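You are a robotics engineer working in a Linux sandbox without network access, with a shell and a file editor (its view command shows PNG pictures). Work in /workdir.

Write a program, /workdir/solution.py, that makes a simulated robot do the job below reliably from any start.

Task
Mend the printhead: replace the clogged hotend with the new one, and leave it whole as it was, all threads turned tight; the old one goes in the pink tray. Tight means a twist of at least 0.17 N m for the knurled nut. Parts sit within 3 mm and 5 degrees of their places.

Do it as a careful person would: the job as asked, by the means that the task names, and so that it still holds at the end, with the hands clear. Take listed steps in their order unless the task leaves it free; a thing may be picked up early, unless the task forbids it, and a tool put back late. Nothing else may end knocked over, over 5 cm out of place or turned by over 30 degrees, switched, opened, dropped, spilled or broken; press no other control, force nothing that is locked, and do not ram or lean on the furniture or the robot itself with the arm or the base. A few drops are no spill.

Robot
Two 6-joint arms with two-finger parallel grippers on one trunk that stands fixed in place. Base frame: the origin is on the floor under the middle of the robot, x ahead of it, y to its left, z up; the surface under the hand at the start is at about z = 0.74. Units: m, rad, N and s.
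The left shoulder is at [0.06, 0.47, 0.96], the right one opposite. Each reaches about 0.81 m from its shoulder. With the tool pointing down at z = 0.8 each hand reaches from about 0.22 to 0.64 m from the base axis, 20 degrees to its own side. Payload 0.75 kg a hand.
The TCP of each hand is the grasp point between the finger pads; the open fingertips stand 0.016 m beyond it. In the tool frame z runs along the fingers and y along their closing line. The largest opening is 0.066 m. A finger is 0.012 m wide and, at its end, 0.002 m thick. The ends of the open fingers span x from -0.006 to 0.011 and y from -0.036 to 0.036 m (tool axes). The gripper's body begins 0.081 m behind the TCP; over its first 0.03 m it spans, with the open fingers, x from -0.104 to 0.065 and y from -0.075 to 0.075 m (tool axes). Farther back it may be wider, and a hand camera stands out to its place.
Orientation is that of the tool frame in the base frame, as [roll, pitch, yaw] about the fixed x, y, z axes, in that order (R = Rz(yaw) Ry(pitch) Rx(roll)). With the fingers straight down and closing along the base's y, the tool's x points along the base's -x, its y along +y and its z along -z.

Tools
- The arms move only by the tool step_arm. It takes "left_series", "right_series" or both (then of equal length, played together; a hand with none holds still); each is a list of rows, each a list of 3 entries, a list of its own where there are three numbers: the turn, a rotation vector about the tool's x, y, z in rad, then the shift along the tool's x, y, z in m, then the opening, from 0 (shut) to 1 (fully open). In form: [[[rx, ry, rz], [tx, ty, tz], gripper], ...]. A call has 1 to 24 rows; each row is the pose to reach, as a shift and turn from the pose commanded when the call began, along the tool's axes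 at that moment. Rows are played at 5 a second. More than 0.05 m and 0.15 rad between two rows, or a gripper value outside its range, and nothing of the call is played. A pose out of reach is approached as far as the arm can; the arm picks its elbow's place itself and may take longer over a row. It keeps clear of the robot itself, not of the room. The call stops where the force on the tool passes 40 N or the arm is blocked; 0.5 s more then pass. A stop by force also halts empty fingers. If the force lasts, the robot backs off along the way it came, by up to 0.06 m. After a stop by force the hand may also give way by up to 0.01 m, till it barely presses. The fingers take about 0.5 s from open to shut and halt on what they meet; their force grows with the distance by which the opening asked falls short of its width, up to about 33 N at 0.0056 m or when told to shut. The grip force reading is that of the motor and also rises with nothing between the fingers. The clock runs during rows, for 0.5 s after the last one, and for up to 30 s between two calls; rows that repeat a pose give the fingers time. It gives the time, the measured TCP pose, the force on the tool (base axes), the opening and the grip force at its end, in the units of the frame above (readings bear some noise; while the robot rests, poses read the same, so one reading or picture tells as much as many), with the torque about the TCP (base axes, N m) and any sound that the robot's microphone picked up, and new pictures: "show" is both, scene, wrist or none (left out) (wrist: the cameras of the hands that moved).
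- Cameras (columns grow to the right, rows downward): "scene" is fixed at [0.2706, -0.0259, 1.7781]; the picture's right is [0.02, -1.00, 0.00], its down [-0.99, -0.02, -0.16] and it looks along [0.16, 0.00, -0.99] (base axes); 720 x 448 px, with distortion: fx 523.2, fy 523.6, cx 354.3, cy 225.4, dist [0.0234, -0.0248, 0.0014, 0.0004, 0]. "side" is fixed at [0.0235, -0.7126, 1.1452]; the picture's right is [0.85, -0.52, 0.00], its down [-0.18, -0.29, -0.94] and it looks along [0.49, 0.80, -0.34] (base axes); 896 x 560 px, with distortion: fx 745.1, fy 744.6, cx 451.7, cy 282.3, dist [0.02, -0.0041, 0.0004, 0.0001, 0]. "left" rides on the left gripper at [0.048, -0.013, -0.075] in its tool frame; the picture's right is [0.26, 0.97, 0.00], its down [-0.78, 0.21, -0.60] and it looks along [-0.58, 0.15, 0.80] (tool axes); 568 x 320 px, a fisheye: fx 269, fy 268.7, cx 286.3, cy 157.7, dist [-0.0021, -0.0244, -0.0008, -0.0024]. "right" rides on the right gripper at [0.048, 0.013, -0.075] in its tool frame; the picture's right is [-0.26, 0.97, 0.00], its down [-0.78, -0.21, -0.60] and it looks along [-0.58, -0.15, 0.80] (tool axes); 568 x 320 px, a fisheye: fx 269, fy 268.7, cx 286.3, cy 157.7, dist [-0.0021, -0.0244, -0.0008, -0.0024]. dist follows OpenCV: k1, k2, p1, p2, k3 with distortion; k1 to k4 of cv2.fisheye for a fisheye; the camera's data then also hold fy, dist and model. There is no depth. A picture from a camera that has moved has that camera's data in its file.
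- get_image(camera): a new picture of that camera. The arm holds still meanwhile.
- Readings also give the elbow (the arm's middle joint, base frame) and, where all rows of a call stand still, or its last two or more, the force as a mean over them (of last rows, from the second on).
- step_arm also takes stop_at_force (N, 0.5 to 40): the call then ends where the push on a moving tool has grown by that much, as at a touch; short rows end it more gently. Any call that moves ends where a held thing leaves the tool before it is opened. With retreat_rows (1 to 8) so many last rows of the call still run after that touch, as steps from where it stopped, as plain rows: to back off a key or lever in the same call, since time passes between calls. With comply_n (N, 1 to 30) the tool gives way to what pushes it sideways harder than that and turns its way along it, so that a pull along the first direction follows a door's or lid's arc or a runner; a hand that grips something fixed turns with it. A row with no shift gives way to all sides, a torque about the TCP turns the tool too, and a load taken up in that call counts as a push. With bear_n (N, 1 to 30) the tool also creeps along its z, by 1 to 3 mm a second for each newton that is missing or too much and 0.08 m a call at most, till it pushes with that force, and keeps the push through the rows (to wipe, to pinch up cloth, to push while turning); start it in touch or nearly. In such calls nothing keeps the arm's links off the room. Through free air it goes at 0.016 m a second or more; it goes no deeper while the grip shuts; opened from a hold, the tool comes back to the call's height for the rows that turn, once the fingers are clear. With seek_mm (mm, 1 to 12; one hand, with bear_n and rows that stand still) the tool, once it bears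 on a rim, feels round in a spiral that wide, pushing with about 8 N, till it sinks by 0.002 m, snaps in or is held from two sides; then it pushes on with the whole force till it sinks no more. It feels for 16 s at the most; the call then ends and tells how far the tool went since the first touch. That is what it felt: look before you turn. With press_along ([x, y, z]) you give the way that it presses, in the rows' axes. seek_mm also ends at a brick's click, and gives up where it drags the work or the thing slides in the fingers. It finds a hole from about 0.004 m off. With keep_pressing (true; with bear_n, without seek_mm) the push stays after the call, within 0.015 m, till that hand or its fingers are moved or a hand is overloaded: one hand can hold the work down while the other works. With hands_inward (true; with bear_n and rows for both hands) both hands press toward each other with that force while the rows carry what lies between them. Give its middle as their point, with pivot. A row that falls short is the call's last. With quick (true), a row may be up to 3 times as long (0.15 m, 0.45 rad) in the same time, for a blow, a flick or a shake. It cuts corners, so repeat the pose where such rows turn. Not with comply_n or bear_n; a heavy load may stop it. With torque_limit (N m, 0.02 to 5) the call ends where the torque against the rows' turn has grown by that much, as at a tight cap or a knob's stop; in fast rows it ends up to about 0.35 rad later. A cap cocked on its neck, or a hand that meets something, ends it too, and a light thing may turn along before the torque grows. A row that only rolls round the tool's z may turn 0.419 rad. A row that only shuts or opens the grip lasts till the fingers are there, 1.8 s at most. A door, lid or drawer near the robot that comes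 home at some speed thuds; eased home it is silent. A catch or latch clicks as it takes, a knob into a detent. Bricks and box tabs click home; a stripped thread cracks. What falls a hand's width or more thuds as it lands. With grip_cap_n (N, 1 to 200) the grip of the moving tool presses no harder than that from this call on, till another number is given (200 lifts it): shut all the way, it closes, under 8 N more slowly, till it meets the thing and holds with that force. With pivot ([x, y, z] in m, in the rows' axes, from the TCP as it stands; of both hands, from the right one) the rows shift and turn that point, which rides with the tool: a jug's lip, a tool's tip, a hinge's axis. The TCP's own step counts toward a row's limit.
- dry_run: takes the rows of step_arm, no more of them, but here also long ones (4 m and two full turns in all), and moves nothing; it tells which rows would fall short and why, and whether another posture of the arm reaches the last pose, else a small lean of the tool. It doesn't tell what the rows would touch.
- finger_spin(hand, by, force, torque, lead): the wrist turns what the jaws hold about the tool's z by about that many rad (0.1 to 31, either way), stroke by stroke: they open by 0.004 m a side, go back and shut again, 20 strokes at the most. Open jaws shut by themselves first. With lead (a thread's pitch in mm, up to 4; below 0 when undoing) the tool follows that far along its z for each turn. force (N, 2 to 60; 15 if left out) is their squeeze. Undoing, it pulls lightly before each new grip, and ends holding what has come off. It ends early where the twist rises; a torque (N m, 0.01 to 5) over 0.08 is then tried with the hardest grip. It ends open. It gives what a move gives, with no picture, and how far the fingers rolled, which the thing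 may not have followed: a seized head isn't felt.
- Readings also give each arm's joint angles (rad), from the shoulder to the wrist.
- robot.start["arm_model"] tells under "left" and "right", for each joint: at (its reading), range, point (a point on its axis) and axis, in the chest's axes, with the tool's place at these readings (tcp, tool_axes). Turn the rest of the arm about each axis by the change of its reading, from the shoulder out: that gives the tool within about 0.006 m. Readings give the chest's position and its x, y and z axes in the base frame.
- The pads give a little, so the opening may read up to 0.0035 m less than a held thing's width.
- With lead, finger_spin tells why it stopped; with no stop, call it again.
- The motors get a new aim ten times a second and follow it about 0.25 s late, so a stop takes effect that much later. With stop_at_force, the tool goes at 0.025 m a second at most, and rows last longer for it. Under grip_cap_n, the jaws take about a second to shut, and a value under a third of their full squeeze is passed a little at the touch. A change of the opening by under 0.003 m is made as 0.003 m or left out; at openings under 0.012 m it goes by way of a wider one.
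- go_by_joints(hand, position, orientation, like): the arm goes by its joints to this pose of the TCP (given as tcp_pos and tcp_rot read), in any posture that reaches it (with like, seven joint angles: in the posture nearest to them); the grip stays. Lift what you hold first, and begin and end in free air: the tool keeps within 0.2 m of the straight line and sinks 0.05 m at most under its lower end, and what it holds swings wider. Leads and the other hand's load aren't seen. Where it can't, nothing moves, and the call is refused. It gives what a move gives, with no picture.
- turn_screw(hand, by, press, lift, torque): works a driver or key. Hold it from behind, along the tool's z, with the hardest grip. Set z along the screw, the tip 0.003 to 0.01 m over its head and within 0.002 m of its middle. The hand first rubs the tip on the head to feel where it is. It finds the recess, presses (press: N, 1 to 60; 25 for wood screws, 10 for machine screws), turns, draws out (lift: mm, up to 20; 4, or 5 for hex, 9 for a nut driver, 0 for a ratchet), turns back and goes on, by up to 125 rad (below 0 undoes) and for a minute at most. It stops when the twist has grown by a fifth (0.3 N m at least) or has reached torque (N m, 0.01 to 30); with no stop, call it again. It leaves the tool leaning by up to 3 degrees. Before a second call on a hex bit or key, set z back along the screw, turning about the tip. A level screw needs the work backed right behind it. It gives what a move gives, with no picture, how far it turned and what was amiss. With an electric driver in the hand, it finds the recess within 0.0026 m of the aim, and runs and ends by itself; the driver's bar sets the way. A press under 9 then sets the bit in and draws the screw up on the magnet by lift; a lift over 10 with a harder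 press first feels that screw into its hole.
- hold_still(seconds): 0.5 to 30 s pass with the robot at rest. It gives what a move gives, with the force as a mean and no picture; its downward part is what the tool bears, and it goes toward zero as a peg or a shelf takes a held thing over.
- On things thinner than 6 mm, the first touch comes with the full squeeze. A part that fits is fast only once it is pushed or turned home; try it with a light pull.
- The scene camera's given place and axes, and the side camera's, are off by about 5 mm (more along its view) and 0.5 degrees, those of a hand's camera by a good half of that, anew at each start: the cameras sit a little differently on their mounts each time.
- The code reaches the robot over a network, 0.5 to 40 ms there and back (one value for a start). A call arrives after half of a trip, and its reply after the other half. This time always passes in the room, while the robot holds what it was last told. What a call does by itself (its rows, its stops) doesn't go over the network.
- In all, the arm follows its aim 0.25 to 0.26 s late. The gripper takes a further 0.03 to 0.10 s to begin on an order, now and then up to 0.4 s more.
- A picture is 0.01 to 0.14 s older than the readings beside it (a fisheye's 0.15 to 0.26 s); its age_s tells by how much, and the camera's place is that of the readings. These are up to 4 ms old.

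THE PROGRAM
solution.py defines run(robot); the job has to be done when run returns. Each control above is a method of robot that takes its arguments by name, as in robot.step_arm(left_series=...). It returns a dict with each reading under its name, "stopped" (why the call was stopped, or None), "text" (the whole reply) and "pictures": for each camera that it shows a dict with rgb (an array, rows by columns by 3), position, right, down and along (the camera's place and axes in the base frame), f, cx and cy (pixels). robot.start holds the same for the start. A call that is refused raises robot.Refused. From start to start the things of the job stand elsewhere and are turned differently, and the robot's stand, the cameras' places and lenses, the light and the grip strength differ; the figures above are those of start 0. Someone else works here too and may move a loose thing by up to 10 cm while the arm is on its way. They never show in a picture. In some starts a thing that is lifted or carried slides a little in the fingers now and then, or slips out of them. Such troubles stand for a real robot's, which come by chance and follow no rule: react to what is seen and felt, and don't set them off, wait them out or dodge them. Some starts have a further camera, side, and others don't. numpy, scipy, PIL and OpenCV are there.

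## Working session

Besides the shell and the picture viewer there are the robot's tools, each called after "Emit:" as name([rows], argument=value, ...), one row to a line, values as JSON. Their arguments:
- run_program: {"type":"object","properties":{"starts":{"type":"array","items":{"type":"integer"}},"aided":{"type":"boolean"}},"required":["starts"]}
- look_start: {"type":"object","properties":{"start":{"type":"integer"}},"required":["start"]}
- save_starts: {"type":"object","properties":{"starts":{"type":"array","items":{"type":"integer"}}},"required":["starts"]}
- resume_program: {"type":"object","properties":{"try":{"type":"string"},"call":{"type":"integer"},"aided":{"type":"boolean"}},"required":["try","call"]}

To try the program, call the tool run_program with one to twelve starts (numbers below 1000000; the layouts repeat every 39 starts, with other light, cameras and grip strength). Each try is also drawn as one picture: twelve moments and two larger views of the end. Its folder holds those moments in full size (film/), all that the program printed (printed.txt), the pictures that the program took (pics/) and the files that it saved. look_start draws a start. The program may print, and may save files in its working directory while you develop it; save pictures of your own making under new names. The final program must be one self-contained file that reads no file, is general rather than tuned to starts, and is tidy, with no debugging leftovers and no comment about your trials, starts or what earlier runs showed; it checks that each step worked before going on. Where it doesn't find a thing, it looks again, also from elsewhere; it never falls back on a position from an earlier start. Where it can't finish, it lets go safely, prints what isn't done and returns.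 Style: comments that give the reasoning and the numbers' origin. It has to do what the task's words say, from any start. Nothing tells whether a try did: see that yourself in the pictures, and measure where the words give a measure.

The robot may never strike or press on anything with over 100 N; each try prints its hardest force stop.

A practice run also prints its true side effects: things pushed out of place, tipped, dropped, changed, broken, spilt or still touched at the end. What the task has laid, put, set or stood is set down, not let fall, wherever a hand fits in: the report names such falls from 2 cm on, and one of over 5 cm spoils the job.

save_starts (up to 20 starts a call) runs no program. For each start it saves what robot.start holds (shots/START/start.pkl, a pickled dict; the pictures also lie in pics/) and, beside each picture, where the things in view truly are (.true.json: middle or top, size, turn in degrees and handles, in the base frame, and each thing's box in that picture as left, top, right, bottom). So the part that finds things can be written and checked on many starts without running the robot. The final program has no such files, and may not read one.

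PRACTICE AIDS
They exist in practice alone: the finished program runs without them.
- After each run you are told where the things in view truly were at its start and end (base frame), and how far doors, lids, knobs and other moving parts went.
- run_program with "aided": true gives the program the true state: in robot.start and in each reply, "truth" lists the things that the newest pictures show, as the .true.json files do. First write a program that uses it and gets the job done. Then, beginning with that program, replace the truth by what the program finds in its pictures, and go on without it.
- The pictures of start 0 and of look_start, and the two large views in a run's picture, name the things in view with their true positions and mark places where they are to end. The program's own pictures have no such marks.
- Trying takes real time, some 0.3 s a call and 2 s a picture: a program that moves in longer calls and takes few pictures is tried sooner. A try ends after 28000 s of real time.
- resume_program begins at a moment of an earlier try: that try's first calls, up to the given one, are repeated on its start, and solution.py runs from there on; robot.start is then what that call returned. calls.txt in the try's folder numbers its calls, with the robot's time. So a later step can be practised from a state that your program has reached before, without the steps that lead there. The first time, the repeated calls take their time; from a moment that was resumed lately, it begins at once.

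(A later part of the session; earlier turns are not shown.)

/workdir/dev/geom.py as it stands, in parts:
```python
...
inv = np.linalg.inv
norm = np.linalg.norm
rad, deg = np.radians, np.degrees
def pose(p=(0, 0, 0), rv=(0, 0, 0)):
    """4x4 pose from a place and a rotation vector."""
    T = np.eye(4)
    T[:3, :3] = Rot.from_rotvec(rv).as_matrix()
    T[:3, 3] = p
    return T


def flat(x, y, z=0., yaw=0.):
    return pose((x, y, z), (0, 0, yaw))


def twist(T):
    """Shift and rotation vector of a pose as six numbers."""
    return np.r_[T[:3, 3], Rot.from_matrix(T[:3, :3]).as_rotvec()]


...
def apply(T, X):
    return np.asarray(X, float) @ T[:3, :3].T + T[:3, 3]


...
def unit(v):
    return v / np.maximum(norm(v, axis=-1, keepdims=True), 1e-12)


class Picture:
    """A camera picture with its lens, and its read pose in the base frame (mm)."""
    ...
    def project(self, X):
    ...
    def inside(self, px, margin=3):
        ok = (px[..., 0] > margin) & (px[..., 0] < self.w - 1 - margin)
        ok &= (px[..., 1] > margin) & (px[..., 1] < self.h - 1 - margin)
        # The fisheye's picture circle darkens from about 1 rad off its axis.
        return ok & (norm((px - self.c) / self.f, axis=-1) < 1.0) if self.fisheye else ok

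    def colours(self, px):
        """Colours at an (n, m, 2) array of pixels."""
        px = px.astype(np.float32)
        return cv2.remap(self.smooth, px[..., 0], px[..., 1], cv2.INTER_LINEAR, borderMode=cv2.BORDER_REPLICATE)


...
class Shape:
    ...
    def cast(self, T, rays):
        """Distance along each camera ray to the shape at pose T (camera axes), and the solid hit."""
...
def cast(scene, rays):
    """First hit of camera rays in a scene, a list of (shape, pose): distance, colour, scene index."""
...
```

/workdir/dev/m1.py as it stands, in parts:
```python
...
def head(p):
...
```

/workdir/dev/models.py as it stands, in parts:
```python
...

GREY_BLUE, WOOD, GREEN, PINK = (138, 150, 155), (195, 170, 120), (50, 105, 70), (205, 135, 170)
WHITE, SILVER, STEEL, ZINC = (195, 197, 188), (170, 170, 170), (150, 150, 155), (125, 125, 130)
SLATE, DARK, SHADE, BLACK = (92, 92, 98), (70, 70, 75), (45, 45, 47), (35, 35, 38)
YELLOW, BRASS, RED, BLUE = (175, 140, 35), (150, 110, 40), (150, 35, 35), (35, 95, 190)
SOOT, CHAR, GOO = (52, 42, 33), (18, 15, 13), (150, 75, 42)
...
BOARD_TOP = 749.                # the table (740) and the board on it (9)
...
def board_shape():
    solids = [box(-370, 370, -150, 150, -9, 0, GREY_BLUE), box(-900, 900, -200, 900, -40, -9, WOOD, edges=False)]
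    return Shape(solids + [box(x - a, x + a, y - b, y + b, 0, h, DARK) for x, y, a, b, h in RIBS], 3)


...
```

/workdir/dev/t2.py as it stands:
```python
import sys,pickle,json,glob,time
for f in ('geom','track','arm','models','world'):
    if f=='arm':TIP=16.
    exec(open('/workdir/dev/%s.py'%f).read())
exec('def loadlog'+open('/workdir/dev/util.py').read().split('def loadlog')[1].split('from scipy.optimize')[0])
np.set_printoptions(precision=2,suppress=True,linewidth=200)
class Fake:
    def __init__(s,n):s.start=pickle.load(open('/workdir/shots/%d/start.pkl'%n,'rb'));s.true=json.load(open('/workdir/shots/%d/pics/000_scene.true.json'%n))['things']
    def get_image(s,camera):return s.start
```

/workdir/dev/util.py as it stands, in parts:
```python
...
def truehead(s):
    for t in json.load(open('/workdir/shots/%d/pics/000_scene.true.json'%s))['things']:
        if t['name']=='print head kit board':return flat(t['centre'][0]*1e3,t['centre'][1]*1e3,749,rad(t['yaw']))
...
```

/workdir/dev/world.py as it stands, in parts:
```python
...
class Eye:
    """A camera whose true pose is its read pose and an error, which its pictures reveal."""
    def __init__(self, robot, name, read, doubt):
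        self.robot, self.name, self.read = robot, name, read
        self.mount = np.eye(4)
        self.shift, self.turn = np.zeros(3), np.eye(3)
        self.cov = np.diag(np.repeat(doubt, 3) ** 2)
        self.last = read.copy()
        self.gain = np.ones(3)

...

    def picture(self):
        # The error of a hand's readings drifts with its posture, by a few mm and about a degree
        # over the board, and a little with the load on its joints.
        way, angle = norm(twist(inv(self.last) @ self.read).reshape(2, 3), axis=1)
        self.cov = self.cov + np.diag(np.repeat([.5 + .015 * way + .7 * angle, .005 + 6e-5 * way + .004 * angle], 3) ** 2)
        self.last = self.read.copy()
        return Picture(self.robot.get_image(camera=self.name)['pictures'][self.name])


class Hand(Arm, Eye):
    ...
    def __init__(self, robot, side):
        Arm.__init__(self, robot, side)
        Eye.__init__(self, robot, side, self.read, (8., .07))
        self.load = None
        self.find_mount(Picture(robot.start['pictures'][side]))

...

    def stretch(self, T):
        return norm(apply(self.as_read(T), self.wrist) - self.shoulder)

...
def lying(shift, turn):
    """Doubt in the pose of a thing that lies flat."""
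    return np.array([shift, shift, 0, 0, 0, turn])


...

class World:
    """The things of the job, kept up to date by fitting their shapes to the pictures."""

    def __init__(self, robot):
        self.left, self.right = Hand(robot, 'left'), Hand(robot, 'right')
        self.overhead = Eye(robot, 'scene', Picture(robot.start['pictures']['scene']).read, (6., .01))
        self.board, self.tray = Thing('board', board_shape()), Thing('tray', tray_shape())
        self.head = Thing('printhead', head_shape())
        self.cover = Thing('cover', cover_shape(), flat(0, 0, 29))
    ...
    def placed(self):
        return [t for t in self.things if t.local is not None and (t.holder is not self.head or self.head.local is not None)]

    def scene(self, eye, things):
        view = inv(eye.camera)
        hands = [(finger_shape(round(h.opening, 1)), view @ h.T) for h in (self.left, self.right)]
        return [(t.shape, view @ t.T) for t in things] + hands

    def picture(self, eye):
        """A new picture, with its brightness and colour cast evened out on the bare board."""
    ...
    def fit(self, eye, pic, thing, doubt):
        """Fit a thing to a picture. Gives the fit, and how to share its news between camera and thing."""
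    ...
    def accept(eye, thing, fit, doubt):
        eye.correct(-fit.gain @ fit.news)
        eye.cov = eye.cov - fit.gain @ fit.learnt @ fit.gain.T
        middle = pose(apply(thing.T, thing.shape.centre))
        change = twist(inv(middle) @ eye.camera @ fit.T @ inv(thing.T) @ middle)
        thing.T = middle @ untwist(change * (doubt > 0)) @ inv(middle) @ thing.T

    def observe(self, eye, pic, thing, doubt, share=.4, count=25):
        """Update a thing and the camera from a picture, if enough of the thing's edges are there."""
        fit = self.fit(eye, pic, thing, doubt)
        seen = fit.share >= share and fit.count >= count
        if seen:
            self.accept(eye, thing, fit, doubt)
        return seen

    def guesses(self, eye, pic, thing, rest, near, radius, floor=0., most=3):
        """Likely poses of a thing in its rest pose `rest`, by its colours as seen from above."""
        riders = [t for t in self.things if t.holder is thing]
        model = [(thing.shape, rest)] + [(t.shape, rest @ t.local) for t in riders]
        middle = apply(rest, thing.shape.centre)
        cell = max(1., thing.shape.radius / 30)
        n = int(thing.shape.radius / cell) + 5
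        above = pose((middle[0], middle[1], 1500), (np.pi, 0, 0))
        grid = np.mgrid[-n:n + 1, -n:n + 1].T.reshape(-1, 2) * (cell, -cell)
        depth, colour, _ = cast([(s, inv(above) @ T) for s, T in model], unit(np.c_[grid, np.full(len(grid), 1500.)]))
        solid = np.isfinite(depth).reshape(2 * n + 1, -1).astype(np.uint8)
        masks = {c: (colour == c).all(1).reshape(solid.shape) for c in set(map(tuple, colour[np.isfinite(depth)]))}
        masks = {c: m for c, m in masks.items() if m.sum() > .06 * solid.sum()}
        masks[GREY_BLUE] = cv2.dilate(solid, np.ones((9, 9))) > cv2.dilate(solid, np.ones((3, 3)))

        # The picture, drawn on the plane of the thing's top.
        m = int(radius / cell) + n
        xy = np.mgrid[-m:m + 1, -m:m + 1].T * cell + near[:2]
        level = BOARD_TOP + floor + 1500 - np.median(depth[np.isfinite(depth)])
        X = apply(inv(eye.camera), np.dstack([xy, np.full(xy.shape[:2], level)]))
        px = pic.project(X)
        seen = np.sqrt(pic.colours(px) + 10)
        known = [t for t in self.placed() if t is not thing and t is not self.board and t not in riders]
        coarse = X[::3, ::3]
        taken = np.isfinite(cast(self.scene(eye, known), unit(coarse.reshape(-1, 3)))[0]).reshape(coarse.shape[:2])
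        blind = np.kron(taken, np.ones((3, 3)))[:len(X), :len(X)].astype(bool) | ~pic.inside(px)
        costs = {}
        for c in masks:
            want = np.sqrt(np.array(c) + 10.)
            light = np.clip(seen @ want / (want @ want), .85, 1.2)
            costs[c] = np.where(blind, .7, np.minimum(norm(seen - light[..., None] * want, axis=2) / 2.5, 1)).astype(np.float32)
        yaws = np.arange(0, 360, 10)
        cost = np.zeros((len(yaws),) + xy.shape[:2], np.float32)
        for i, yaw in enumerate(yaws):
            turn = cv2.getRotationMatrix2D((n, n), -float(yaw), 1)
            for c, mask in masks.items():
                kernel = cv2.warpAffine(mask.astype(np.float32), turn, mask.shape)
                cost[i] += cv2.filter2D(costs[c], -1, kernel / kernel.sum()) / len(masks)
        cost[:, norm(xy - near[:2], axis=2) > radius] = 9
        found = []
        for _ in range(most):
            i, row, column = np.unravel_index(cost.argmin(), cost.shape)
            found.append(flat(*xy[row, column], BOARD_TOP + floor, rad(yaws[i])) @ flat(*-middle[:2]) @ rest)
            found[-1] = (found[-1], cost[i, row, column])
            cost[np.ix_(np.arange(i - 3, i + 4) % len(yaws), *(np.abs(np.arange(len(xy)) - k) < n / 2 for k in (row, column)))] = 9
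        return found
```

View /workdir/v/a.png

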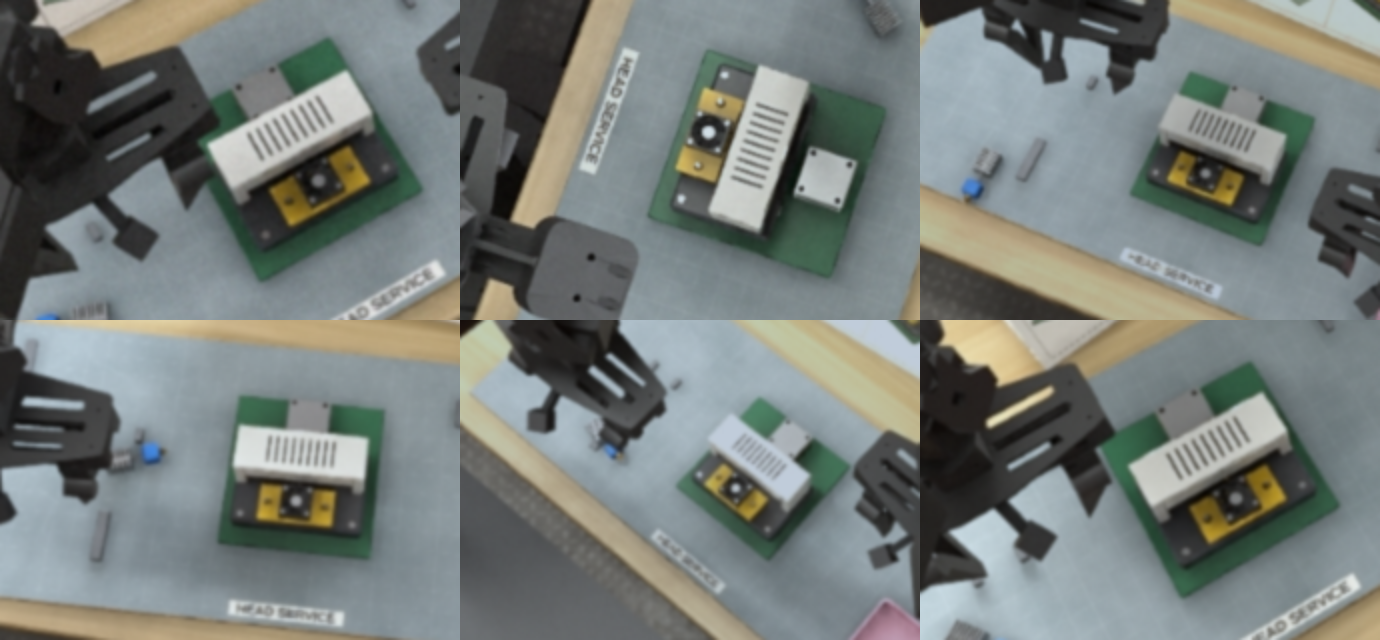

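```bash
cd /workdir; python3 - <<'E'
s=open('dev/models.py').read()
s=s.replace("(50, 105, 70), (205, 135, 170)","(54, 95, 70), (196, 142, 166)").replace("(175, 140, 35), (150, 110, 40), (150, 35, 35), (35, 95, 190)","(165, 132, 40), (150, 110, 40), (150, 35, 35), (45, 100, 182)")
s=s.replace("(170, 170, 170), (150, 150, 155), (125, 125, 130)","(160, 161, 163), (150, 150, 155), (132, 133, 137)").replace("(92, 92, 98), (70, 70, 75)","(92, 92, 98), (67, 68, 70)")
s=s.replace("0, h, DARK) for x","0, h, SLATE) for x")
open('dev/models.py','w').write(s)
s=open('dev/world.py').read()
s=s.replace('''        self.last = read.copy()
        self.gain''','''        self.gain''')
a=s.index("        # The error of a hand's readings drifts");b=s.index("        return Picture(self.robot.get_image")
drift=s[a:b];s=s[:a]+s[b:]
s=s.replace("        self.load = None\n        self.find_mount","        self.load, self.last = None, self.read.copy()\n        self.find_mount")
s=s.replace("    def stretch(self, T):","    def picture(self):\n"+drift+"        return Eye.picture(self)\n\n    def stretch(self, T):")
a=s.index("    def guesses(")
s=s[:a]+'''    def guesses(self, eye, pic, thing, rest, near, radius, floor=0., most=3):
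        """Likely poses of a thing in its rest pose `rest` about a place, by its colours as seen from above."""
        riders = [t for t in self.things if t.holder is thing]
        model = [(thing.shape, rest)] + [(t.shape, rest @ t.local) for t in riders]
        middle = apply(rest, thing.shape.centre)
        cell = max(thing.shape.radius / 30, radius / 170, 1.)
        n = int(thing.shape.radius / cell) + 5
        above = pose((middle[0], middle[1], 1500), (np.pi, 0, 0))
        grid = np.mgrid[-n:n + 1, -n:n + 1].T.reshape(-1, 2) * (cell, -cell)
        rays = unit(np.c_[grid, np.full(len(grid), 1500.)])
        depth, colour, _ = cast([(s, inv(above) @ T) for s, T in model], rays)
        height = (1500 - depth * rays[:, 2]).reshape(2 * n + 1, -1)
        solid = np.isfinite(height).astype(np.uint8)
        masks = {c: (colour == c).all(1).reshape(solid.shape) for c in set(map(tuple, colour[np.isfinite(depth)]))}
        patches = [(c, m, np.median(height[m])) for c, m in masks.items() if m.sum() > .05 * solid.sum()]
        patches.append((GREY_BLUE, cv2.dilate(solid, np.ones((9, 9))) > cv2.dilate(solid, np.ones((3, 3))), 0.))

        m = int(radius / cell) + n
        xy = np.mgrid[-m:m + 1, -m:m + 1].T * cell + near[:2]
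        known = self.scene(eye, [t for t in self.placed() if t not in [thing, self.board] + riders])
        yaws = np.arange(0, 360, 10)
        cost = np.zeros((len(yaws),) + xy.shape[:2], np.float32)
        for c, mask, z in patches:
            # The picture, drawn on the level of this patch; what other things cover tells nothing.
            X = apply(inv(eye.camera), np.dstack([xy, np.full(xy.shape[:2], BOARD_TOP + floor + z)]))
            px, coarse = pic.project(X), X[1::3, 1::3]
            covered = np.isfinite(cast(known, unit(coarse.reshape(-1, 3)))[0]).reshape(coarse.shape[:2])
            blind = cv2.resize(covered.astype(np.uint8), X.shape[:2], interpolation=cv2.INTER_NEAREST).astype(bool) | ~pic.inside(px)
            seen, want = np.sqrt(pic.colours(px) + 10), np.sqrt(np.array(c) + 10.)
            light = np.clip(seen @ want / (want @ want), .88, 1.15)
            wrong = np.where(blind, .7, np.minimum(norm(seen - light[..., None] * want, axis=2) / 2.5, 1)).astype(np.float32)
            for i, yaw in enumerate(yaws):
                kernel = cv2.warpAffine(mask.astype(np.float32), cv2.getRotationMatrix2D((n, n), -float(yaw), 1), mask.shape)
                cost[i] += cv2.filter2D(wrong, -1, kernel / kernel.sum()) / len(patches)
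        cost[:, norm(xy - near[:2], axis=2) > radius] = 9
        found = []
        for _ in range(most):
            i, row, column = np.unravel_index(cost.argmin(), cost.shape)
            T = flat(*xy[row, column], BOARD_TOP + floor, rad(yaws[i])) @ flat(*-middle[:2]) @ rest
            found.append((T, float(cost[i, row, column])))
            cost[np.ix_(np.arange(i - 3, i + 4) % len(yaws), *(np.abs(np.arange(len(xy)) - k) < n / 2 for k in (row, column)))] = 9
        return found
'''
open('dev/world.py','w').write(s)
E
cat > dev/t3.py <<'E'
exec(open('/workdir/dev/t2.py').read())
def e(T,H):return twist(inv(H)@T)[[0,1,5]]*[1,1,57.3]
np.set_printoptions(precision=0)
for s in range(39):
    r=Fake(s);W=World(r);H=truehead(s);t1=time.time();eye=W.overhead
    pic=W.picture(eye);g=W.guesses(eye,pic,W.head,np.eye(4),np.array([450,100]),350)
    print(s,e(g[0][0],H),['%.2f'%c for T,c in g],end=' ')
    W.head.T=g[0][0];W.observe(eye,pic,W.head,lying(8,.1));W.board.T=W.head.T;pic=W.picture(eye)
    f=W.fit(eye,pic,W.board,lying(15,.05));W.accept(eye,W.board,f,lying(15,.1));print('board %.2f'%f.share,e(W.board.T,H),end=' ');eye.cov=np.eye(6)*1e-8
    f=W.fit(eye,pic,W.head,lying(8,.1));W.accept(eye,W.head,f,lying(15,.1));print('head %.2f'%f.share,e(W.head.T,W.board.T),end=' ')
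    for th,nm,off in ((W.new,'new hotend',18),(W.tray,'scrap tray',0)):
        g=W.guesses(eye,pic,th,np.eye(4),W.board.T[:3,3],380)
        t=[t for t in r.true if t['name']==nm]
        if t:
            T=W.board.T@inv(H)@flat(*(np.array(t[0]['centre'])*1e3),rad(t[0]['yaw']))@flat(0,off);th.T=g[0][0];f=W.fit(eye,pic,th,lying(4,.1))
            print('|',nm[:3],e(g[0][0],T),['%.2f'%c for T,c in g],'%.2f'%f.share,f.count,end=' ')
    print('%.1f'%(time.time()-t1))
E
python3 dev/t3.py
```

```text
0 [10.  8.  1.] ['0.30', '0.52', '0.53'] board 0.79 [ 6. 11.  0.] head 0.87 [-0.  0. -0.] | new [-23. -17. -11.] ['0.49', '0.49', '0.49'] 0.19 98 | scr [-445.  148.  171.] ['0.39', '0.39', '0.39'] 0.12 36 2.2
1 [-5.  5. -4.] ['0.37', '0.54', '0.54'] board 0.81 [2. 1. 1.] head 0.90 [-2. -0. -0.] | new [-0. -4. -5.] ['0.43', '0.46', '0.46'] 0.50 228 | scr [ -3.   1. 175.] ['0.13', '0.13', '0.15'] 0.98 407 2.2
2 [12.  2.  1.] ['0.34', '0.52', '0.53'] board 0.77 [11. -3. -0.] head 0.89 [-1.  1. -0.] | new [-14. -59. -15.] ['0.47', '0.47', '0.47'] 0.37 91 | scr [-426.   18.   11.] ['0.35', '0.35', '0.35'] 0.03 12 2.2
3 [-8. 12. -0.] ['0.35', '0.51', '0.51'] board 0.80 [-5.  7.  0.] head 0.93 [-0. -0. -0.] | new [-27. -14.  55.] ['0.42', '0.42', '0.44'] 0.35 229 | scr [-435.  122.  180.] ['0.35', '0.35', '0.35'] 0.01 5 2.2
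4 [-8. -6.  1.] ['0.31', '0.50', '0.51'] board 0.81 [ -7. -10.  -0.] head 0.90 [-0.  1. -0.] | new [ -56.  -25. -101.] ['0.46', '0.46', '0.47'] 0.07 29 | scr [-429.   17. -169.] ['0.36', '0.36', '0.36'] 0.05 26 2.2
5 [-3.  4.  3.] ['0.45', '0.52', '0.53'] board 0.80 [-2.  4. -0.] head 0.91 [-1. -1. -0.] | new [-8.  2. 18.] ['0.44', '0.45', '0.45'] 0.50 252 | scr [-433.  131. -177.] ['0.35', '0.35', '0.35'] 0.02 7 2.3
6 [-2.  6. -1.] ['0.36', '0.51', '0.54'] board 0.63 [ 2.  4. -0.] head 0.85 [-0.  1.  0.] | new [  6.  -2. -12.] ['0.39', '0.44', '0.44'] 0.66 377 | scr [-486.   14.   99.] ['0.37', '0.37', '0.37'] 0.03 12 2.4
7 [4. 9. 2.] ['0.34', '0.53', '0.53'] board 0.66 [ 2.  5. -0.] head 0.95 [ 0.  1. -0.] | new [-2. -3.  2.] ['0.35', '0.43', '0.44'] 0.70 370 | scr [   1.    4. -178.] ['0.30', '0.30', '0.33'] 0.68 242 2.5
8 [ 7. -7. -1.] ['0.30', '0.54', '0.56'] board 0.70 [  8. -11.  -0.] head 0.89 [-1.  1. -0.] | new [ 4.  1. -9.] ['0.44', '0.48', '0.48'] 0.57 322 | scr [  0.   4. 179.] ['0.17', '0.17', '0.20'] 0.96 392 2.3
9 [-16.  -7.  -2.] ['0.34', '0.53', '0.53'] board 0.75 [-13.  -9.   1.] head 0.88 [1. 1. 0.] | new [-0.  5.  4.] ['0.46', '0.47', '0.48'] 0.49 233 | scr [-449.    2.  177.] ['0.39', '0.39', '0.40'] 0.11 32 2.3
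10 [ 2. -2.  1.] ['0.34', '0.53', '0.53'] board 0.81 [ 1. -3.  0.] head 0.88 [-0.  1. -0.] | new [ 45. -93. -53.] ['0.47', '0.47', '0.47'] 0.15 89 | scr [   1.    2. -179.] ['0.37', '0.37', '0.38'] 0.60 222 2.3
11 [-7. -6. -0.] ['0.51', '0.52', '0.53'] board 0.76 [-7. -6. -0.] head 0.89 [ 0. -0. -0.] | new [-25. -50. 127.] ['0.41', '0.42', '0.45'] 0.42 219 | scr [   2.   -0. -180.] ['0.14', '0.14', '0.16'] 0.95 497 2.4
12 [ 3.  2. -1.] ['0.33', '0.53', '0.54'] board 0.72 [ 5. -2.  1.] head 0.91 [-0.  1. -0.] | new [ 13.   1. -22.] ['0.45', '0.46', '0.46'] 0.52 323 | scr [-436.    2.  178.] ['0.39', '0.39', '0.40'] 0.08 43 2.5
13 [-2.  0.  1.] ['0.39', '0.52', '0.55'] board 0.78 [ 1. -2.  1.] head 0.87 [-1.  1. -0.] | new [ 417.   17. -120.] ['0.47', '0.47', '0.48'] 0.11 47 | scr [-418.    6.   90.] ['0.38', '0.38', '0.38'] 0.14 41 2.6
14 [-4. -1.  3.] ['0.33', '0.52', '0.53'] board 0.75 [-3. -3.  0.] head 0.91 [ 0.  1. -0.] | new [ 16.  -2. -34.] ['0.45', '0.47', '0.47'] 0.32 220 | scr [-423.    8.   93.] ['0.37', '0.37', '0.37'] 0.09 48 2.5
15 [-6. -4. -1.] ['0.33', '0.50', '0.51'] board 0.87 [-1. -4. -0.] head 0.87 [-0. -0. -0.] | new [ 2.  2. -5.] ['0.46', '0.47', '0.47'] 0.58 273 | scr [-120.  145.  -81.] ['0.35', '0.35', '0.35'] 0.06 23 2.4
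16 [ 1.  5. -3.] ['0.36', '0.52', '0.53'] board 0.77 [4. 4. 0.] head 0.90 [-0.  0. -0.] | new [-10.  -2.  18.] ['0.42', '0.46', '0.47'] 0.47 306 | scr [  3.   0. 177.] ['0.37', '0.37', '0.41'] 0.55 127 2.4
17 [-8. -6. -1.] ['0.36', '0.51', '0.53'] board 0.81 [-3. -5.  0.] head 0.83 [-1.  0. -0.] | new [-5. 10. 55.] ['0.48', '0.48', '0.48'] 0.36 95 | scr [-413.   10.  -81.] ['0.37', '0.37', '0.37'] 0.05 22 2.5
18 [-2.  4. -2.] ['0.31', '0.51', '0.53'] board 0.74 [-0.  6.  0.] head 0.92 [ 1.  0. -0.] | new [-9.  2. 14.] ['0.40', '0.42', '0.44'] 0.65 318 | scr [  5.   2. 178.] ['0.36', '0.36', '0.40'] 0.71 223 2.5
19 [-10.  -4.  -3.] ['0.34', '0.48', '0.52'] board 0.79 [-7. -6.  0.] head 0.90 [ 1.  1. -0.] | new [  77. -444.  -16.] ['0.48', '0.48', '0.48'] 0.17 91 | scr [19. 10. 87.] ['0.23', '0.23', '0.24'] 0.60 249 2.4
20 [-1. -4. -3.] ['0.34', '0.54', '0.55'] board 0.74 [-1. -8. -0.] head 0.86 [ 0.  1. -0.] | new [ 70.  32. 138.] ['0.48', '0.49', '0.49'] 0.05 22 | scr [  4.   2. 177.] ['0.20', '0.20', '0.22'] 0.68 281 2.5
21 [ 2.  2. -0.] ['0.50', '0.55', '0.56'] board 0.78 [ 3.  3. -1.] head 0.89 [-2.  0.  0.] | new [ 170. -337.  132.] ['0.48', '0.48', '0.49'] 0.21 49 | scr [  -9.    2. -179.] ['0.23', '0.23', '0.24'] 0.91 375 2.4
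22 [-1.  1. -0.] ['0.25', '0.54', '0.54'] board 0.67 [-1.  1.  1.] head 0.89 [-2.  1. -0.] | new [-6. -1. 14.] ['0.42', '0.46', '0.47'] 0.45 303 | scr [  1.  -1. 179.] ['0.22', '0.22', '0.24'] 0.81 313 2.4
23 [-2. -2. -0.] ['0.30', '0.50', '0.51'] board 0.80 [3. 2. 0.] head 0.92 [-1.  0. -0.] | new [ 11.  -1. -19.] ['0.44', '0.46', '0.46'] 0.50 331 | scr [-10.   4.  90.] ['0.33', '0.33', '0.35'] 0.65 245 2.5
24 [-13.   4.   1.] ['0.28', '0.51', '0.54'] board 0.76 [-9.  0.  1.] head 0.85 [-1.  1. -0.] | new [-9. -1. 93.] ['0.45', '0.45', '0.47'] 0.19 97 | scr [  -1.   -2. -180.] ['0.37', '0.37', '0.39'] 0.56 205 2.4
25 [-6.  1. -0.] ['0.35', '0.52', '0.52'] board 0.72 [-3. -1. -1.] head 0.87 [-1.  1. -0.] | new [ -51.  122. -105.] ['0.46', '0.46', '0.46'] 0.18 97 | scr [   3.    3. -179.] ['0.28', '0.28', '0.34'] 0.67 243 2.4
26 [  6. -14.  -2.] ['0.31', '0.49', '0.52'] board 0.76 [  6. -13.   0.] head 0.89 [-1.  0. -0.] | new [  7.  -0. -14.] ['0.45', '0.46', '0.47'] 0.63 295 | scr [ -1.   7. 178.] ['0.15', '0.15', '0.16'] 0.87 358 2.4
27 [-6.  1. -0.] ['0.30', '0.51', '0.51'] board 0.85 [-3. -2.  0.] head 0.90 [-0.  1. -0.] | new [ 1.  3. -1.] ['0.40', '0.42', '0.44'] 0.69 352 | scr [  2.   5. 180.] ['0.21', '0.21', '0.22'] 0.45 113 2.5
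28 [-1.  2. -1.] ['0.33', '0.50', '0.54'] board 0.74 [-0. -1.  1.] head 0.87 [-0.  0. -0.] | new [ 154. -340. -144.] ['0.49', '0.50', '0.50'] 0.09 47 | scr [-359.  448.  -32.] ['0.44', '0.44', '0.44'] 0.18 66 2.5
29 [-6. -2.  1.] ['0.32', '0.51', '0.52'] board 0.81 [-5. -5.  0.] head 0.80 [-0.  1. -0.] | new [  9.  -1. -22.] ['0.43', '0.45', '0.46'] 0.52 288 | scr [-431.   90.   81.] ['0.35', '0.35', '0.35'] 0.06 18 2.4
30 [ 3.  8. -0.] ['0.38', '0.51', '0.53'] board 0.87 [ 0. 12.  0.] head 0.56 [-1. -0.  0.] | new [-1.  9.  1.] ['0.44', '0.46', '0.46'] 0.37 175 | scr [  2.   3. 180.] ['0.18', '0.18', '0.18'] 0.87 357 2.4
31 [-15.   0.  -1.] ['0.29', '0.53', '0.55'] board 0.71 [-14.  -4.   0.] head 0.87 [1. 1. 0.] | new [-69.  54. 133.] ['0.46', '0.46', '0.48'] 0.15 92 | scr [  2.   4. 179.] ['0.14', '0.14', '0.16'] 0.64 183 2.4
32 [2. 8. 1.] ['0.28', '0.51', '0.52'] board 0.79 [ 0.  2. -0.] head 0.91 [-0.  1. -0.] | new [-2.  1.  5.] ['0.42', '0.46', '0.46'] 0.59 266 | scr [   1.    4. -179.] ['0.27', '0.27', '0.29'] 0.79 307 2.3
33 [-8. 22.  3.] ['0.37', '0.51', '0.53'] board 0.70 [-3. 14. -0.] head 0.66 [-1.  1. -0.] | new [-3. -4.  3.] ['0.46', '0.46', '0.48'] 0.52 236 | scr [-24. 151.  -7.] ['0.37', '0.37', '0.37'] 0.06 18 2.4
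34 [-16.  -5.   3.] ['0.30', '0.50', '0.53'] board 0.71 [-12.  -7.   1.] head 0.82 [-1.  1. -0.] | new [-2.  0.  6.] ['0.44', '0.46', '0.47'] 0.57 305 | scr [   1.    4. -178.] ['0.20', '0.20', '0.23'] 0.88 462 2.5
35 [-4.  9.  1.] ['0.27', '0.51', '0.52'] board 0.74 [-2.  3. -0.] head 0.93 [-1.  1. -0.] | new [-12.  -3.  25.] ['0.41', '0.46', '0.46'] 0.50 287 | scr [   4.    3. -179.] ['0.18', '0.18', '0.20'] 0.74 212 2.4
36 [-20.  -3.   1.] ['0.46', '0.52', '0.54'] board 0.83 [-15.  -2.   0.] head 0.90 [ 1. -0. -0.] | new [ 1. -1. -0.] ['0.45', '0.47', '0.47'] 0.56 289 | scr [   5.    5. -179.] ['0.23', '0.23', '0.24'] 0.96 489 2.3
37 [-12.  -1.  -2.] ['0.36', '0.50', '0.52'] board 0.73 [-11.  -2.  -0.] head 0.75 [ 1.  1. -0.] | new [  7.  -1. -11.] ['0.44', '0.46', '0.46'] 0.70 363 | scr [-108.  152.   88.] ['0.36', '0.36', '0.36'] 0.00 0 2.3
38 [-6. -2.  1.] ['0.38', '0.52', '0.55'] board 0.65 [-2. -1. -0.] head 0.87 [-0.  1. -0.] | new [-2.  0.  5.] ['0.42', '0.45', '0.46'] 0.49 249 | scr [   4.    2. -179.] ['0.23', '0.23', '0.25'] 0.59 145 2.2
```

```bash
cd /workdir; python3 - <<'E'
s=open('dev/world.py').read()
a=s.index("    def guesses(")
s=s[:a]+'''    def guesses(self, eye, pic, thing, rest, near, radius, floor=0., most=3):
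        """Likely poses of a thing in its rest pose `rest` about a place, by its colours as seen from above.

        Each comes with its misfit: 0 for a perfect match, 1 for the bare board.
        """
        riders = [t for t in self.things if t.holder is thing]
        model = [(thing.shape, rest)] + [(t.shape, rest @ t.local) for t in riders]
        middle = apply(rest, thing.shape.centre)
        cell = max(thing.shape.radius / 30, radius / 170, 1.)
        n = int(thing.shape.radius / cell) + 5
        above = pose((middle[0], middle[1], 1500), (np.pi, 0, 0))
        grid = np.mgrid[-n:n + 1, -n:n + 1].T.reshape(-1, 2) * (cell, -cell)
        rays = unit(np.c_[grid, np.full(len(grid), 1500.)])
        depth, colour, _ = cast([(s, inv(above) @ T) for s, T in model], rays)
        solid = np.isfinite(depth).reshape(2 * n + 1, -1)
        height = np.where(solid, (1500 - depth * rays[:, 2]).reshape(solid.shape), 0)
        colour = np.where(solid[..., None], colour.reshape(solid.shape + (3,)), GREY_BLUE)
        pattern = tint(cv2.GaussianBlur(colour.astype(np.float32), (0, 0), 1.2))
        level = np.where(cv2.dilate(solid.astype(np.uint8), np.ones((9, 9))), np.round(height / 22), -1)

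        m = int(radius / cell) + n
        xy = np.mgrid[-m:m + 1, -m:m + 1].T * cell + near[:2]
        known = self.scene(eye, [t for t in self.placed() if t is not thing and t not in riders])
        yaws = np.arange(0, 360, 10)
        misfit = np.zeros((len(yaws),) + xy.shape[:2], np.float32)
        for layer in (level == k for k in np.unique(level[level >= 0])):
            # The picture, drawn on the level of this layer; what other things cover counts as bare.
            X = apply(inv(eye.camera), np.dstack([xy, np.full(xy.shape[:2], BOARD_TOP + floor + height[layer].mean())]))
            px, coarse = pic.project(X), X[1::3, 1::3]
            behind = cast(known, unit(coarse.reshape(-1, 3)))[1].reshape(coarse.shape)
            covered = (np.isfinite(behind) & (behind != GREY_BLUE)).any(2).astype(np.uint8)
            blind = cv2.resize(covered, X.shape[:2], interpolation=cv2.INTER_NEAREST).astype(bool) | ~pic.inside(px)
            seen = tint(pic.colours(px)) * ~blind[..., None]
            seen = np.dstack([-2 * seen, np.sum(seen ** 2, 2)]).astype(np.float32)
            kernels = (np.dstack([pattern, np.ones(solid.shape)]) * layer[..., None]).astype(np.float32)
            for i, yaw in enumerate(yaws):
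                turned = cv2.warpAffine(kernels, cv2.getRotationMatrix2D((n, n), -float(yaw), 1), solid.shape)
                misfit[i] += sum(cv2.filter2D(seen[..., c], -1, turned[..., c]) for c in range(4))
        misfit = 1 + misfit / np.sum(pattern ** 2)
        misfit[:, norm(xy - near[:2], axis=2) > radius] = 9
        found = []
        for _ in range(most):
            i, row, column = np.unravel_index(misfit.argmin(), misfit.shape)
            T = flat(*xy[row, column], BOARD_TOP + floor, rad(yaws[i])) @ flat(*-middle[:2]) @ rest
            found.append((T, float(misfit[i, row, column])))
            misfit[np.ix_(np.arange(i - 3, i + 4) % len(yaws), *(np.abs(np.arange(len(xy)) - k) < n / 2 for k in (row, column)))] = 9
        return found
'''
s=s.replace('''class World:''','''def tint(colours):
    """Hue (two numbers) and brightness against the bare board's; glare and shade leave the hue alone."""
    a, b = np.sqrt(colours + 10), np.sqrt(np.array(GREY_BLUE) + 10.)
    hue = (unit(a) - unit(b)) @ np.array([[5, -5, 0], [3, 3, -6.]]).T
    return np.dstack([hue, 2.5 * np.log(norm(a, axis=-1) / norm(b))])


class World:''')
open('dev/world.py','w').write(s)
E
python3 dev/t3.py
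```

```text
0 [10.  8.  1.] ['0.46', '0.90', '0.94'] board 0.79 [ 6. 11.  0.] head 0.87 [-0.  0. -0.] | new [12. 12. -1.] ['0.58', '0.61', '0.81'] 0.49 266 | scr [ 47. 178. -79.] ['0.93', '0.93', '0.93'] 0.57 164 5.7
1 [-2.  8. -4.] ['0.51', '0.89', '0.90'] board 0.81 [3. 3. 1.] head 0.90 [-2. -0. -0.] | new [-36. -32.  85.] ['0.46', '0.48', '0.49'] 0.29 176 | scr [-3.  1. -5.] ['0.18', '0.18', '0.19'] 0.98 407 5.4
2 [12.  6.  1.] ['0.60', '0.88', '0.89'] board 0.77 [11. -1. -0.] head 0.89 [-1.  1. -0.] | new [-87.   1.  -5.] ['0.94', '0.95', '0.95'] 0.11 79 | scr [ -2. -29. 151.] ['0.68', '0.68', '0.69'] 0.27 66 5.5
3 [-8. 16. -0.] ['0.40', '0.77', '0.79'] board 0.80 [-5. 10.  0.] head 0.93 [-0. -0. -0.] | new [ -7. -65. 165.] ['0.40', '0.41', '0.41'] 0.43 231 | scr [-595.   83.  170.] ['0.95', '0.95', '0.95'] 0.04 10 5.8
4 [-8. -6.  1.] ['0.42', '0.86', '0.86'] board 0.81 [ -7. -10.  -0.] head 0.90 [-0.  1. -0.] | new [-294.   43.  169.] ['0.93', '0.93', '0.94'] 0.34 170 | scr [ -24.  -43. -169.] ['0.93', '0.93', '0.94'] 0.49 217 5.7
5 [-4.  8.  3.] ['0.47', '0.73', '0.75'] board 0.80 [-2.  6. -0.] head 0.91 [-1. -1. -0.] | new [-16. -59. 148.] ['0.28', '0.29', '0.30'] 0.34 188 | scr [-306.  -36.   23.] ['0.92', '0.92', '0.93'] 0.14 70 5.9
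6 [-2.  6. -1.] ['0.74', '0.99', '1.00'] board 0.63 [ 2.  4. -0.] head 0.85 [-0.  1.  0.] | new [-13.  -3.  18.] ['0.38', '0.43', '0.44'] 0.44 276 | scr [ 12. -39. -41.] ['0.70', '0.70', '0.71'] 0.24 80 5.8
7 [4. 9. 2.] ['0.55', '0.95', '1.00'] board 0.66 [ 2.  5. -0.] head 0.95 [ 0.  1. -0.] | new [-2. -1.  2.] ['0.32', '0.41', '0.42'] 0.71 373 | scr [  10.  -18. -128.] ['0.52', '0.52', '0.52'] 0.33 103 5.8
8 [ 7. -3. -1.] ['0.58', '1.05', '1.06'] board 0.70 [ 8. -9. -0.] head 0.89 [-1.  1. -0.] | new [-21.  -4.  31.] ['0.41', '0.44', '0.45'] 0.43 235 | scr [ -3.   1. 179.] ['0.37', '0.37', '0.46'] 0.96 392 5.6
9 [-16.  -7.  -2.] ['0.64', '0.95', '1.00'] board 0.75 [-13.  -9.   1.] head 0.88 [1. 1. 0.] | new [ 3.  5. -6.] ['0.53', '0.55', '0.57'] 0.45 222 | scr [-585.  -34.  177.] ['0.94', '0.94', '0.94'] 0.07 18 5.9
10 [2. 2. 1.] ['0.63', '0.73', '0.74'] board 0.81 [ 1. -1.  0.] head 0.88 [-0.  1. -0.] | new [210.  90. 127.] ['0.91', '0.92', '0.92'] 0.09 40 | scr [  4. -32. -39.] ['0.54', '0.54', '0.55'] 0.28 75 5.8
11 [-7. -6. -0.] ['0.59', '1.02', '1.09'] board 0.76 [-7. -6. -0.] head 0.89 [ 0. -0. -0.] | new [  26.  -46. -113.] ['0.76', '0.80', '0.82'] 0.27 177 | scr [  -1.   -0. -180.] ['0.24', '0.24', '0.26'] 0.95 497 5.7
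12 [ 3.  9. -1.] ['0.56', '0.83', '0.83'] board 0.72 [5. 2. 1.] head 0.90 [-0.  1. -0.] | new [-0.  3. -2.] ['0.31', '0.35', '0.40'] 0.59 308 | scr [ 28. -49. -42.] ['0.83', '0.83', '0.83'] 0.32 100 5.9
13 [2. 4. 1.] ['0.74', '0.91', '0.91'] board 0.79 [ 3. -0.  1.] head 0.87 [-1.  1. -0.] | new [-3.  1.  0.] ['0.45', '0.55', '0.59'] 0.51 294 | scr [ -9. -42.  40.] ['0.85', '0.85', '0.85'] 0.19 68 6.0
14 [-4. -1.  3.] ['0.46', '0.86', '0.88'] board 0.75 [-3. -3.  0.] head 0.91 [ 0.  1. -0.] | new [-16.  -3.  26.] ['0.40', '0.42', '0.43'] 0.55 347 | scr [-143.  -34. -157.] ['0.88', '0.88', '0.88'] 0.14 73 6.2
15 [-5.  4. -1.] ['0.36', '0.87', '0.91'] board 0.86 [-1. -0. -0.] head 0.87 [-0. -1. -0.] | new [ 26. -34. -95.] ['0.81', '0.83', '0.84'] 0.21 133 | scr [-244.  276.  179.] ['0.98', '0.98', '0.98'] 0.12 36 5.7
16 [ 2.  9. -3.] ['0.70', '1.06', '1.07'] board 0.76 [4. 6. 0.] head 0.90 [-0.  0. -0.] | new [ -8. -63. 158.] ['0.42', '0.44', '0.45'] 0.29 167 | scr [ -2. -50. 177.] ['0.70', '0.70', '0.72'] 0.31 77 5.9
17 [-8. -2. -1.] ['0.45', '0.87', '0.90'] board 0.81 [-3. -3. -0.] head 0.85 [-1.  0. -0.] | new [ 30. -23. -75.] ['0.38', '0.44', '0.46'] 0.58 127 | scr [-514.  -39.  179.] ['0.95', '0.95', '0.95'] 0.03 11 5.8
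18 [ 1.  4. -2.] ['0.48', '0.87', '0.90'] board 0.74 [1. 6. 0.] head 0.92 [ 1.  0. -0.] | new [ -4. -65. 174.] ['0.34', '0.36', '0.37'] 0.42 223 | scr [  79.  -35. -112.] ['0.82', '0.82', '0.82'] 0.14 32 5.6
19 [-10.  -4.  -3.] ['0.39', '0.94', '0.98'] board 0.79 [-7. -6.  0.] head 0.90 [ 1.  1. -0.] | new [ 206. -216. -106.] ['0.90', '0.91', '0.91'] 0.12 79 | scr [19. 10. 87.] ['0.37', '0.37', '0.38'] 0.60 249 5.8
20 [-1. -4. -3.] ['0.79', '1.09', '1.10'] board 0.74 [-1. -8. -0.] head 0.86 [ 0.  1. -0.] | new [-75. 137. -72.] ['0.93', '0.93', '0.93'] 0.00 0 | scr [  3.  -6. -23.] ['0.41', '0.41', '0.43'] 0.23 68 5.6
21 [ 2.  2. -0.] ['0.79', '0.88', '0.88'] board 0.78 [ 3.  3. -1.] head 0.89 [-2.  0.  0.] | new [ 16. -10. -48.] ['0.70', '0.72', '0.75'] 0.36 58 | scr [  -9.   -0. -179.] ['0.36', '0.36', '0.37'] 0.91 375 5.5
22 [-1.  1. -0.] ['0.51', '0.95', '0.96'] board 0.67 [-1.  1.  1.] head 0.89 [-2.  1. -0.] | new [-0. -1.  4.] ['0.38', '0.38', '0.38'] 0.41 276 | scr [  9. -18. 149.] ['0.48', '0.48', '0.48'] 0.27 78 5.5
23 [-2.  9. -0.] ['0.43', '0.78', '0.80'] board 0.80 [3. 7. 0.] head 0.93 [-1.  0. -0.] | new [   4.  -64. -169.] ['0.40', '0.41', '0.43'] 0.32 190 | scr [-21. -33. 170.] ['0.64', '0.64', '0.64'] 0.22 82 5.7
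24 [-13.   4.   1.] ['0.61', '0.98', '0.98'] board 0.76 [-9.  0.  1.] head 0.85 [-1.  1. -0.] | new [ 0. -3.  3.] ['0.36', '0.38', '0.40'] 0.42 212 | scr [ -1. -41. -40.] ['0.69', '0.69', '0.69'] 0.19 79 5.8
25 [-6.  5. -0.] ['0.53', '0.91', '0.93'] board 0.72 [-3.  1. -1.] head 0.87 [-1.  1. -0.] | new [-34. -24.  75.] ['0.40', '0.46', '0.47'] 0.32 169 | scr [ -39.  -26. -159.] ['0.69', '0.69', '0.69'] 0.13 35 5.9
26 [  6. -10.  -2.] ['0.55', '0.97', '0.97'] board 0.76 [  6. -11.   0.] head 0.89 [-1.  0. -0.] | new [-34. -35.  96.] ['0.49', '0.51', '0.52'] 0.39 160 | scr [ -4.   2. 178.] ['0.26', '0.26', '0.30'] 0.87 359 6.0
27 [-6.  1. -0.] ['0.50', '0.88', '0.91'] board 0.85 [-3. -2.  0.] head 0.90 [-0.  1. -0.] | new [ 31. -34. -91.] ['0.39', '0.39', '0.40'] 0.28 181 | scr [ -1. -14. 120.] ['0.43', '0.43', '0.43'] 0.18 54 6.2
28 [-1.  2. -1.] ['0.55', '0.86', '0.87'] board 0.74 [-0. -1.  1.] head 0.87 [-0.  0. -0.] | new [ 29. -38. -94.] ['0.62', '0.72', '0.74'] 0.45 70 | scr [ 50. 218. 178.] ['0.97', '0.97', '0.97'] 0.00 0 6.1
29 [-6.  2.  1.] ['0.47', '0.88', '0.88'] board 0.81 [-4. -3.  0.] head 0.80 [-0.  1. -0.] | new [ -4. -64. 178.] ['0.40', '0.41', '0.41'] 0.27 190 | scr [-29. -60.   1.] ['0.81', '0.81', '0.85'] 0.02 8 6.4
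30 [-0. 19. -0.] ['0.64', '0.93', '0.95'] board 0.85 [-1. 18. -0.] head 0.54 [-1. -0.  0.] | new [ 29. -22. -69.] ['0.42', '0.43', '0.46'] 0.35 185 | scr [21.  3. 90.] ['0.39', '0.39', '0.42'] 0.64 278 6.3
31 [-15.   0.  -1.] ['0.59', '1.04', '1.05'] board 0.71 [-14.  -4.   0.] head 0.87 [1. 1. 0.] | new [-72. -11. 123.] ['0.89', '0.89', '0.90'] 0.00 0 | scr [ -0.   2. 179.] ['0.30', '0.30', '0.36'] 0.63 180 6.3
32 [ 1. 12.  1.] ['0.49', '0.91', '0.92'] board 0.79 [-0.  4. -1.] head 0.91 [-0.  1. -0.] | new [ 32. -30. -85.] ['0.35', '0.38', '0.40'] 0.37 205 | scr [  4. -24. -39.] ['0.52', '0.52', '0.52'] 0.29 85 5.8
33 [-12.  30.   3.] ['0.51', '0.86', '0.99'] board 0.70 [-5. 18. -0.] head 0.66 [-1.  1. -0.] | new [   1.  -66. -177.] ['0.55', '0.61', '0.62'] 0.36 173 | scr [-591.  -36. -157.] ['0.96', '0.96', '0.96'] 0.14 41 6.1
34 [-20.  -5.   3.] ['0.43', '0.91', '0.91'] board 0.71 [-14.  -7.   1.] head 0.82 [-0.  1. -0.] | new [-2.  0.  6.] ['0.34', '0.39', '0.40'] 0.58 307 | scr [  2. -16. 172.] ['0.38', '0.38', '0.42'] 0.55 291 6.0
35 [-4.  9.  1.] ['0.51', '1.00', '1.02'] board 0.74 [-2.  3. -0.] head 0.93 [-1.  1. -0.] | new [-10. -61. 155.] ['0.39', '0.41', '0.43'] 0.25 165 | scr [ 13.  -2. -19.] ['0.42', '0.42', '0.42'] 0.41 119 6.4
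36 [-24.   1.   1.] ['0.46', '0.86', '0.95'] board 0.82 [-19.   1.   0.] head 0.91 [ 1. -0. -0.] | new [ 33. -33. -90.] ['0.28', '0.29', '0.29'] 0.38 215 | scr [  5.   2. 171.] ['0.40', '0.40', '0.40'] 0.94 490 6.1
37 [-8.  6. -2.] ['0.67', '1.01', '1.03'] board 0.74 [-8.  2. -0.] head 0.75 [ 1.  1. -0.] | new [-10.  -3.  19.] ['0.30', '0.38', '0.40'] 0.61 319 | scr [-20.  93. 108.] ['0.94', '0.94', '0.94'] 0.20 83 5.9
38 [-6. -2.  1.] ['0.78', '0.83', '0.85'] board 0.65 [-2. -1. -0.] head 0.87 [-0.  1. -0.] | new [-2.  0.  5.] ['0.44', '0.55', '0.57'] 0.49 249 | scr [1. 2. 1.] ['0.41', '0.41', '0.47'] 0.58 143 6.1
```

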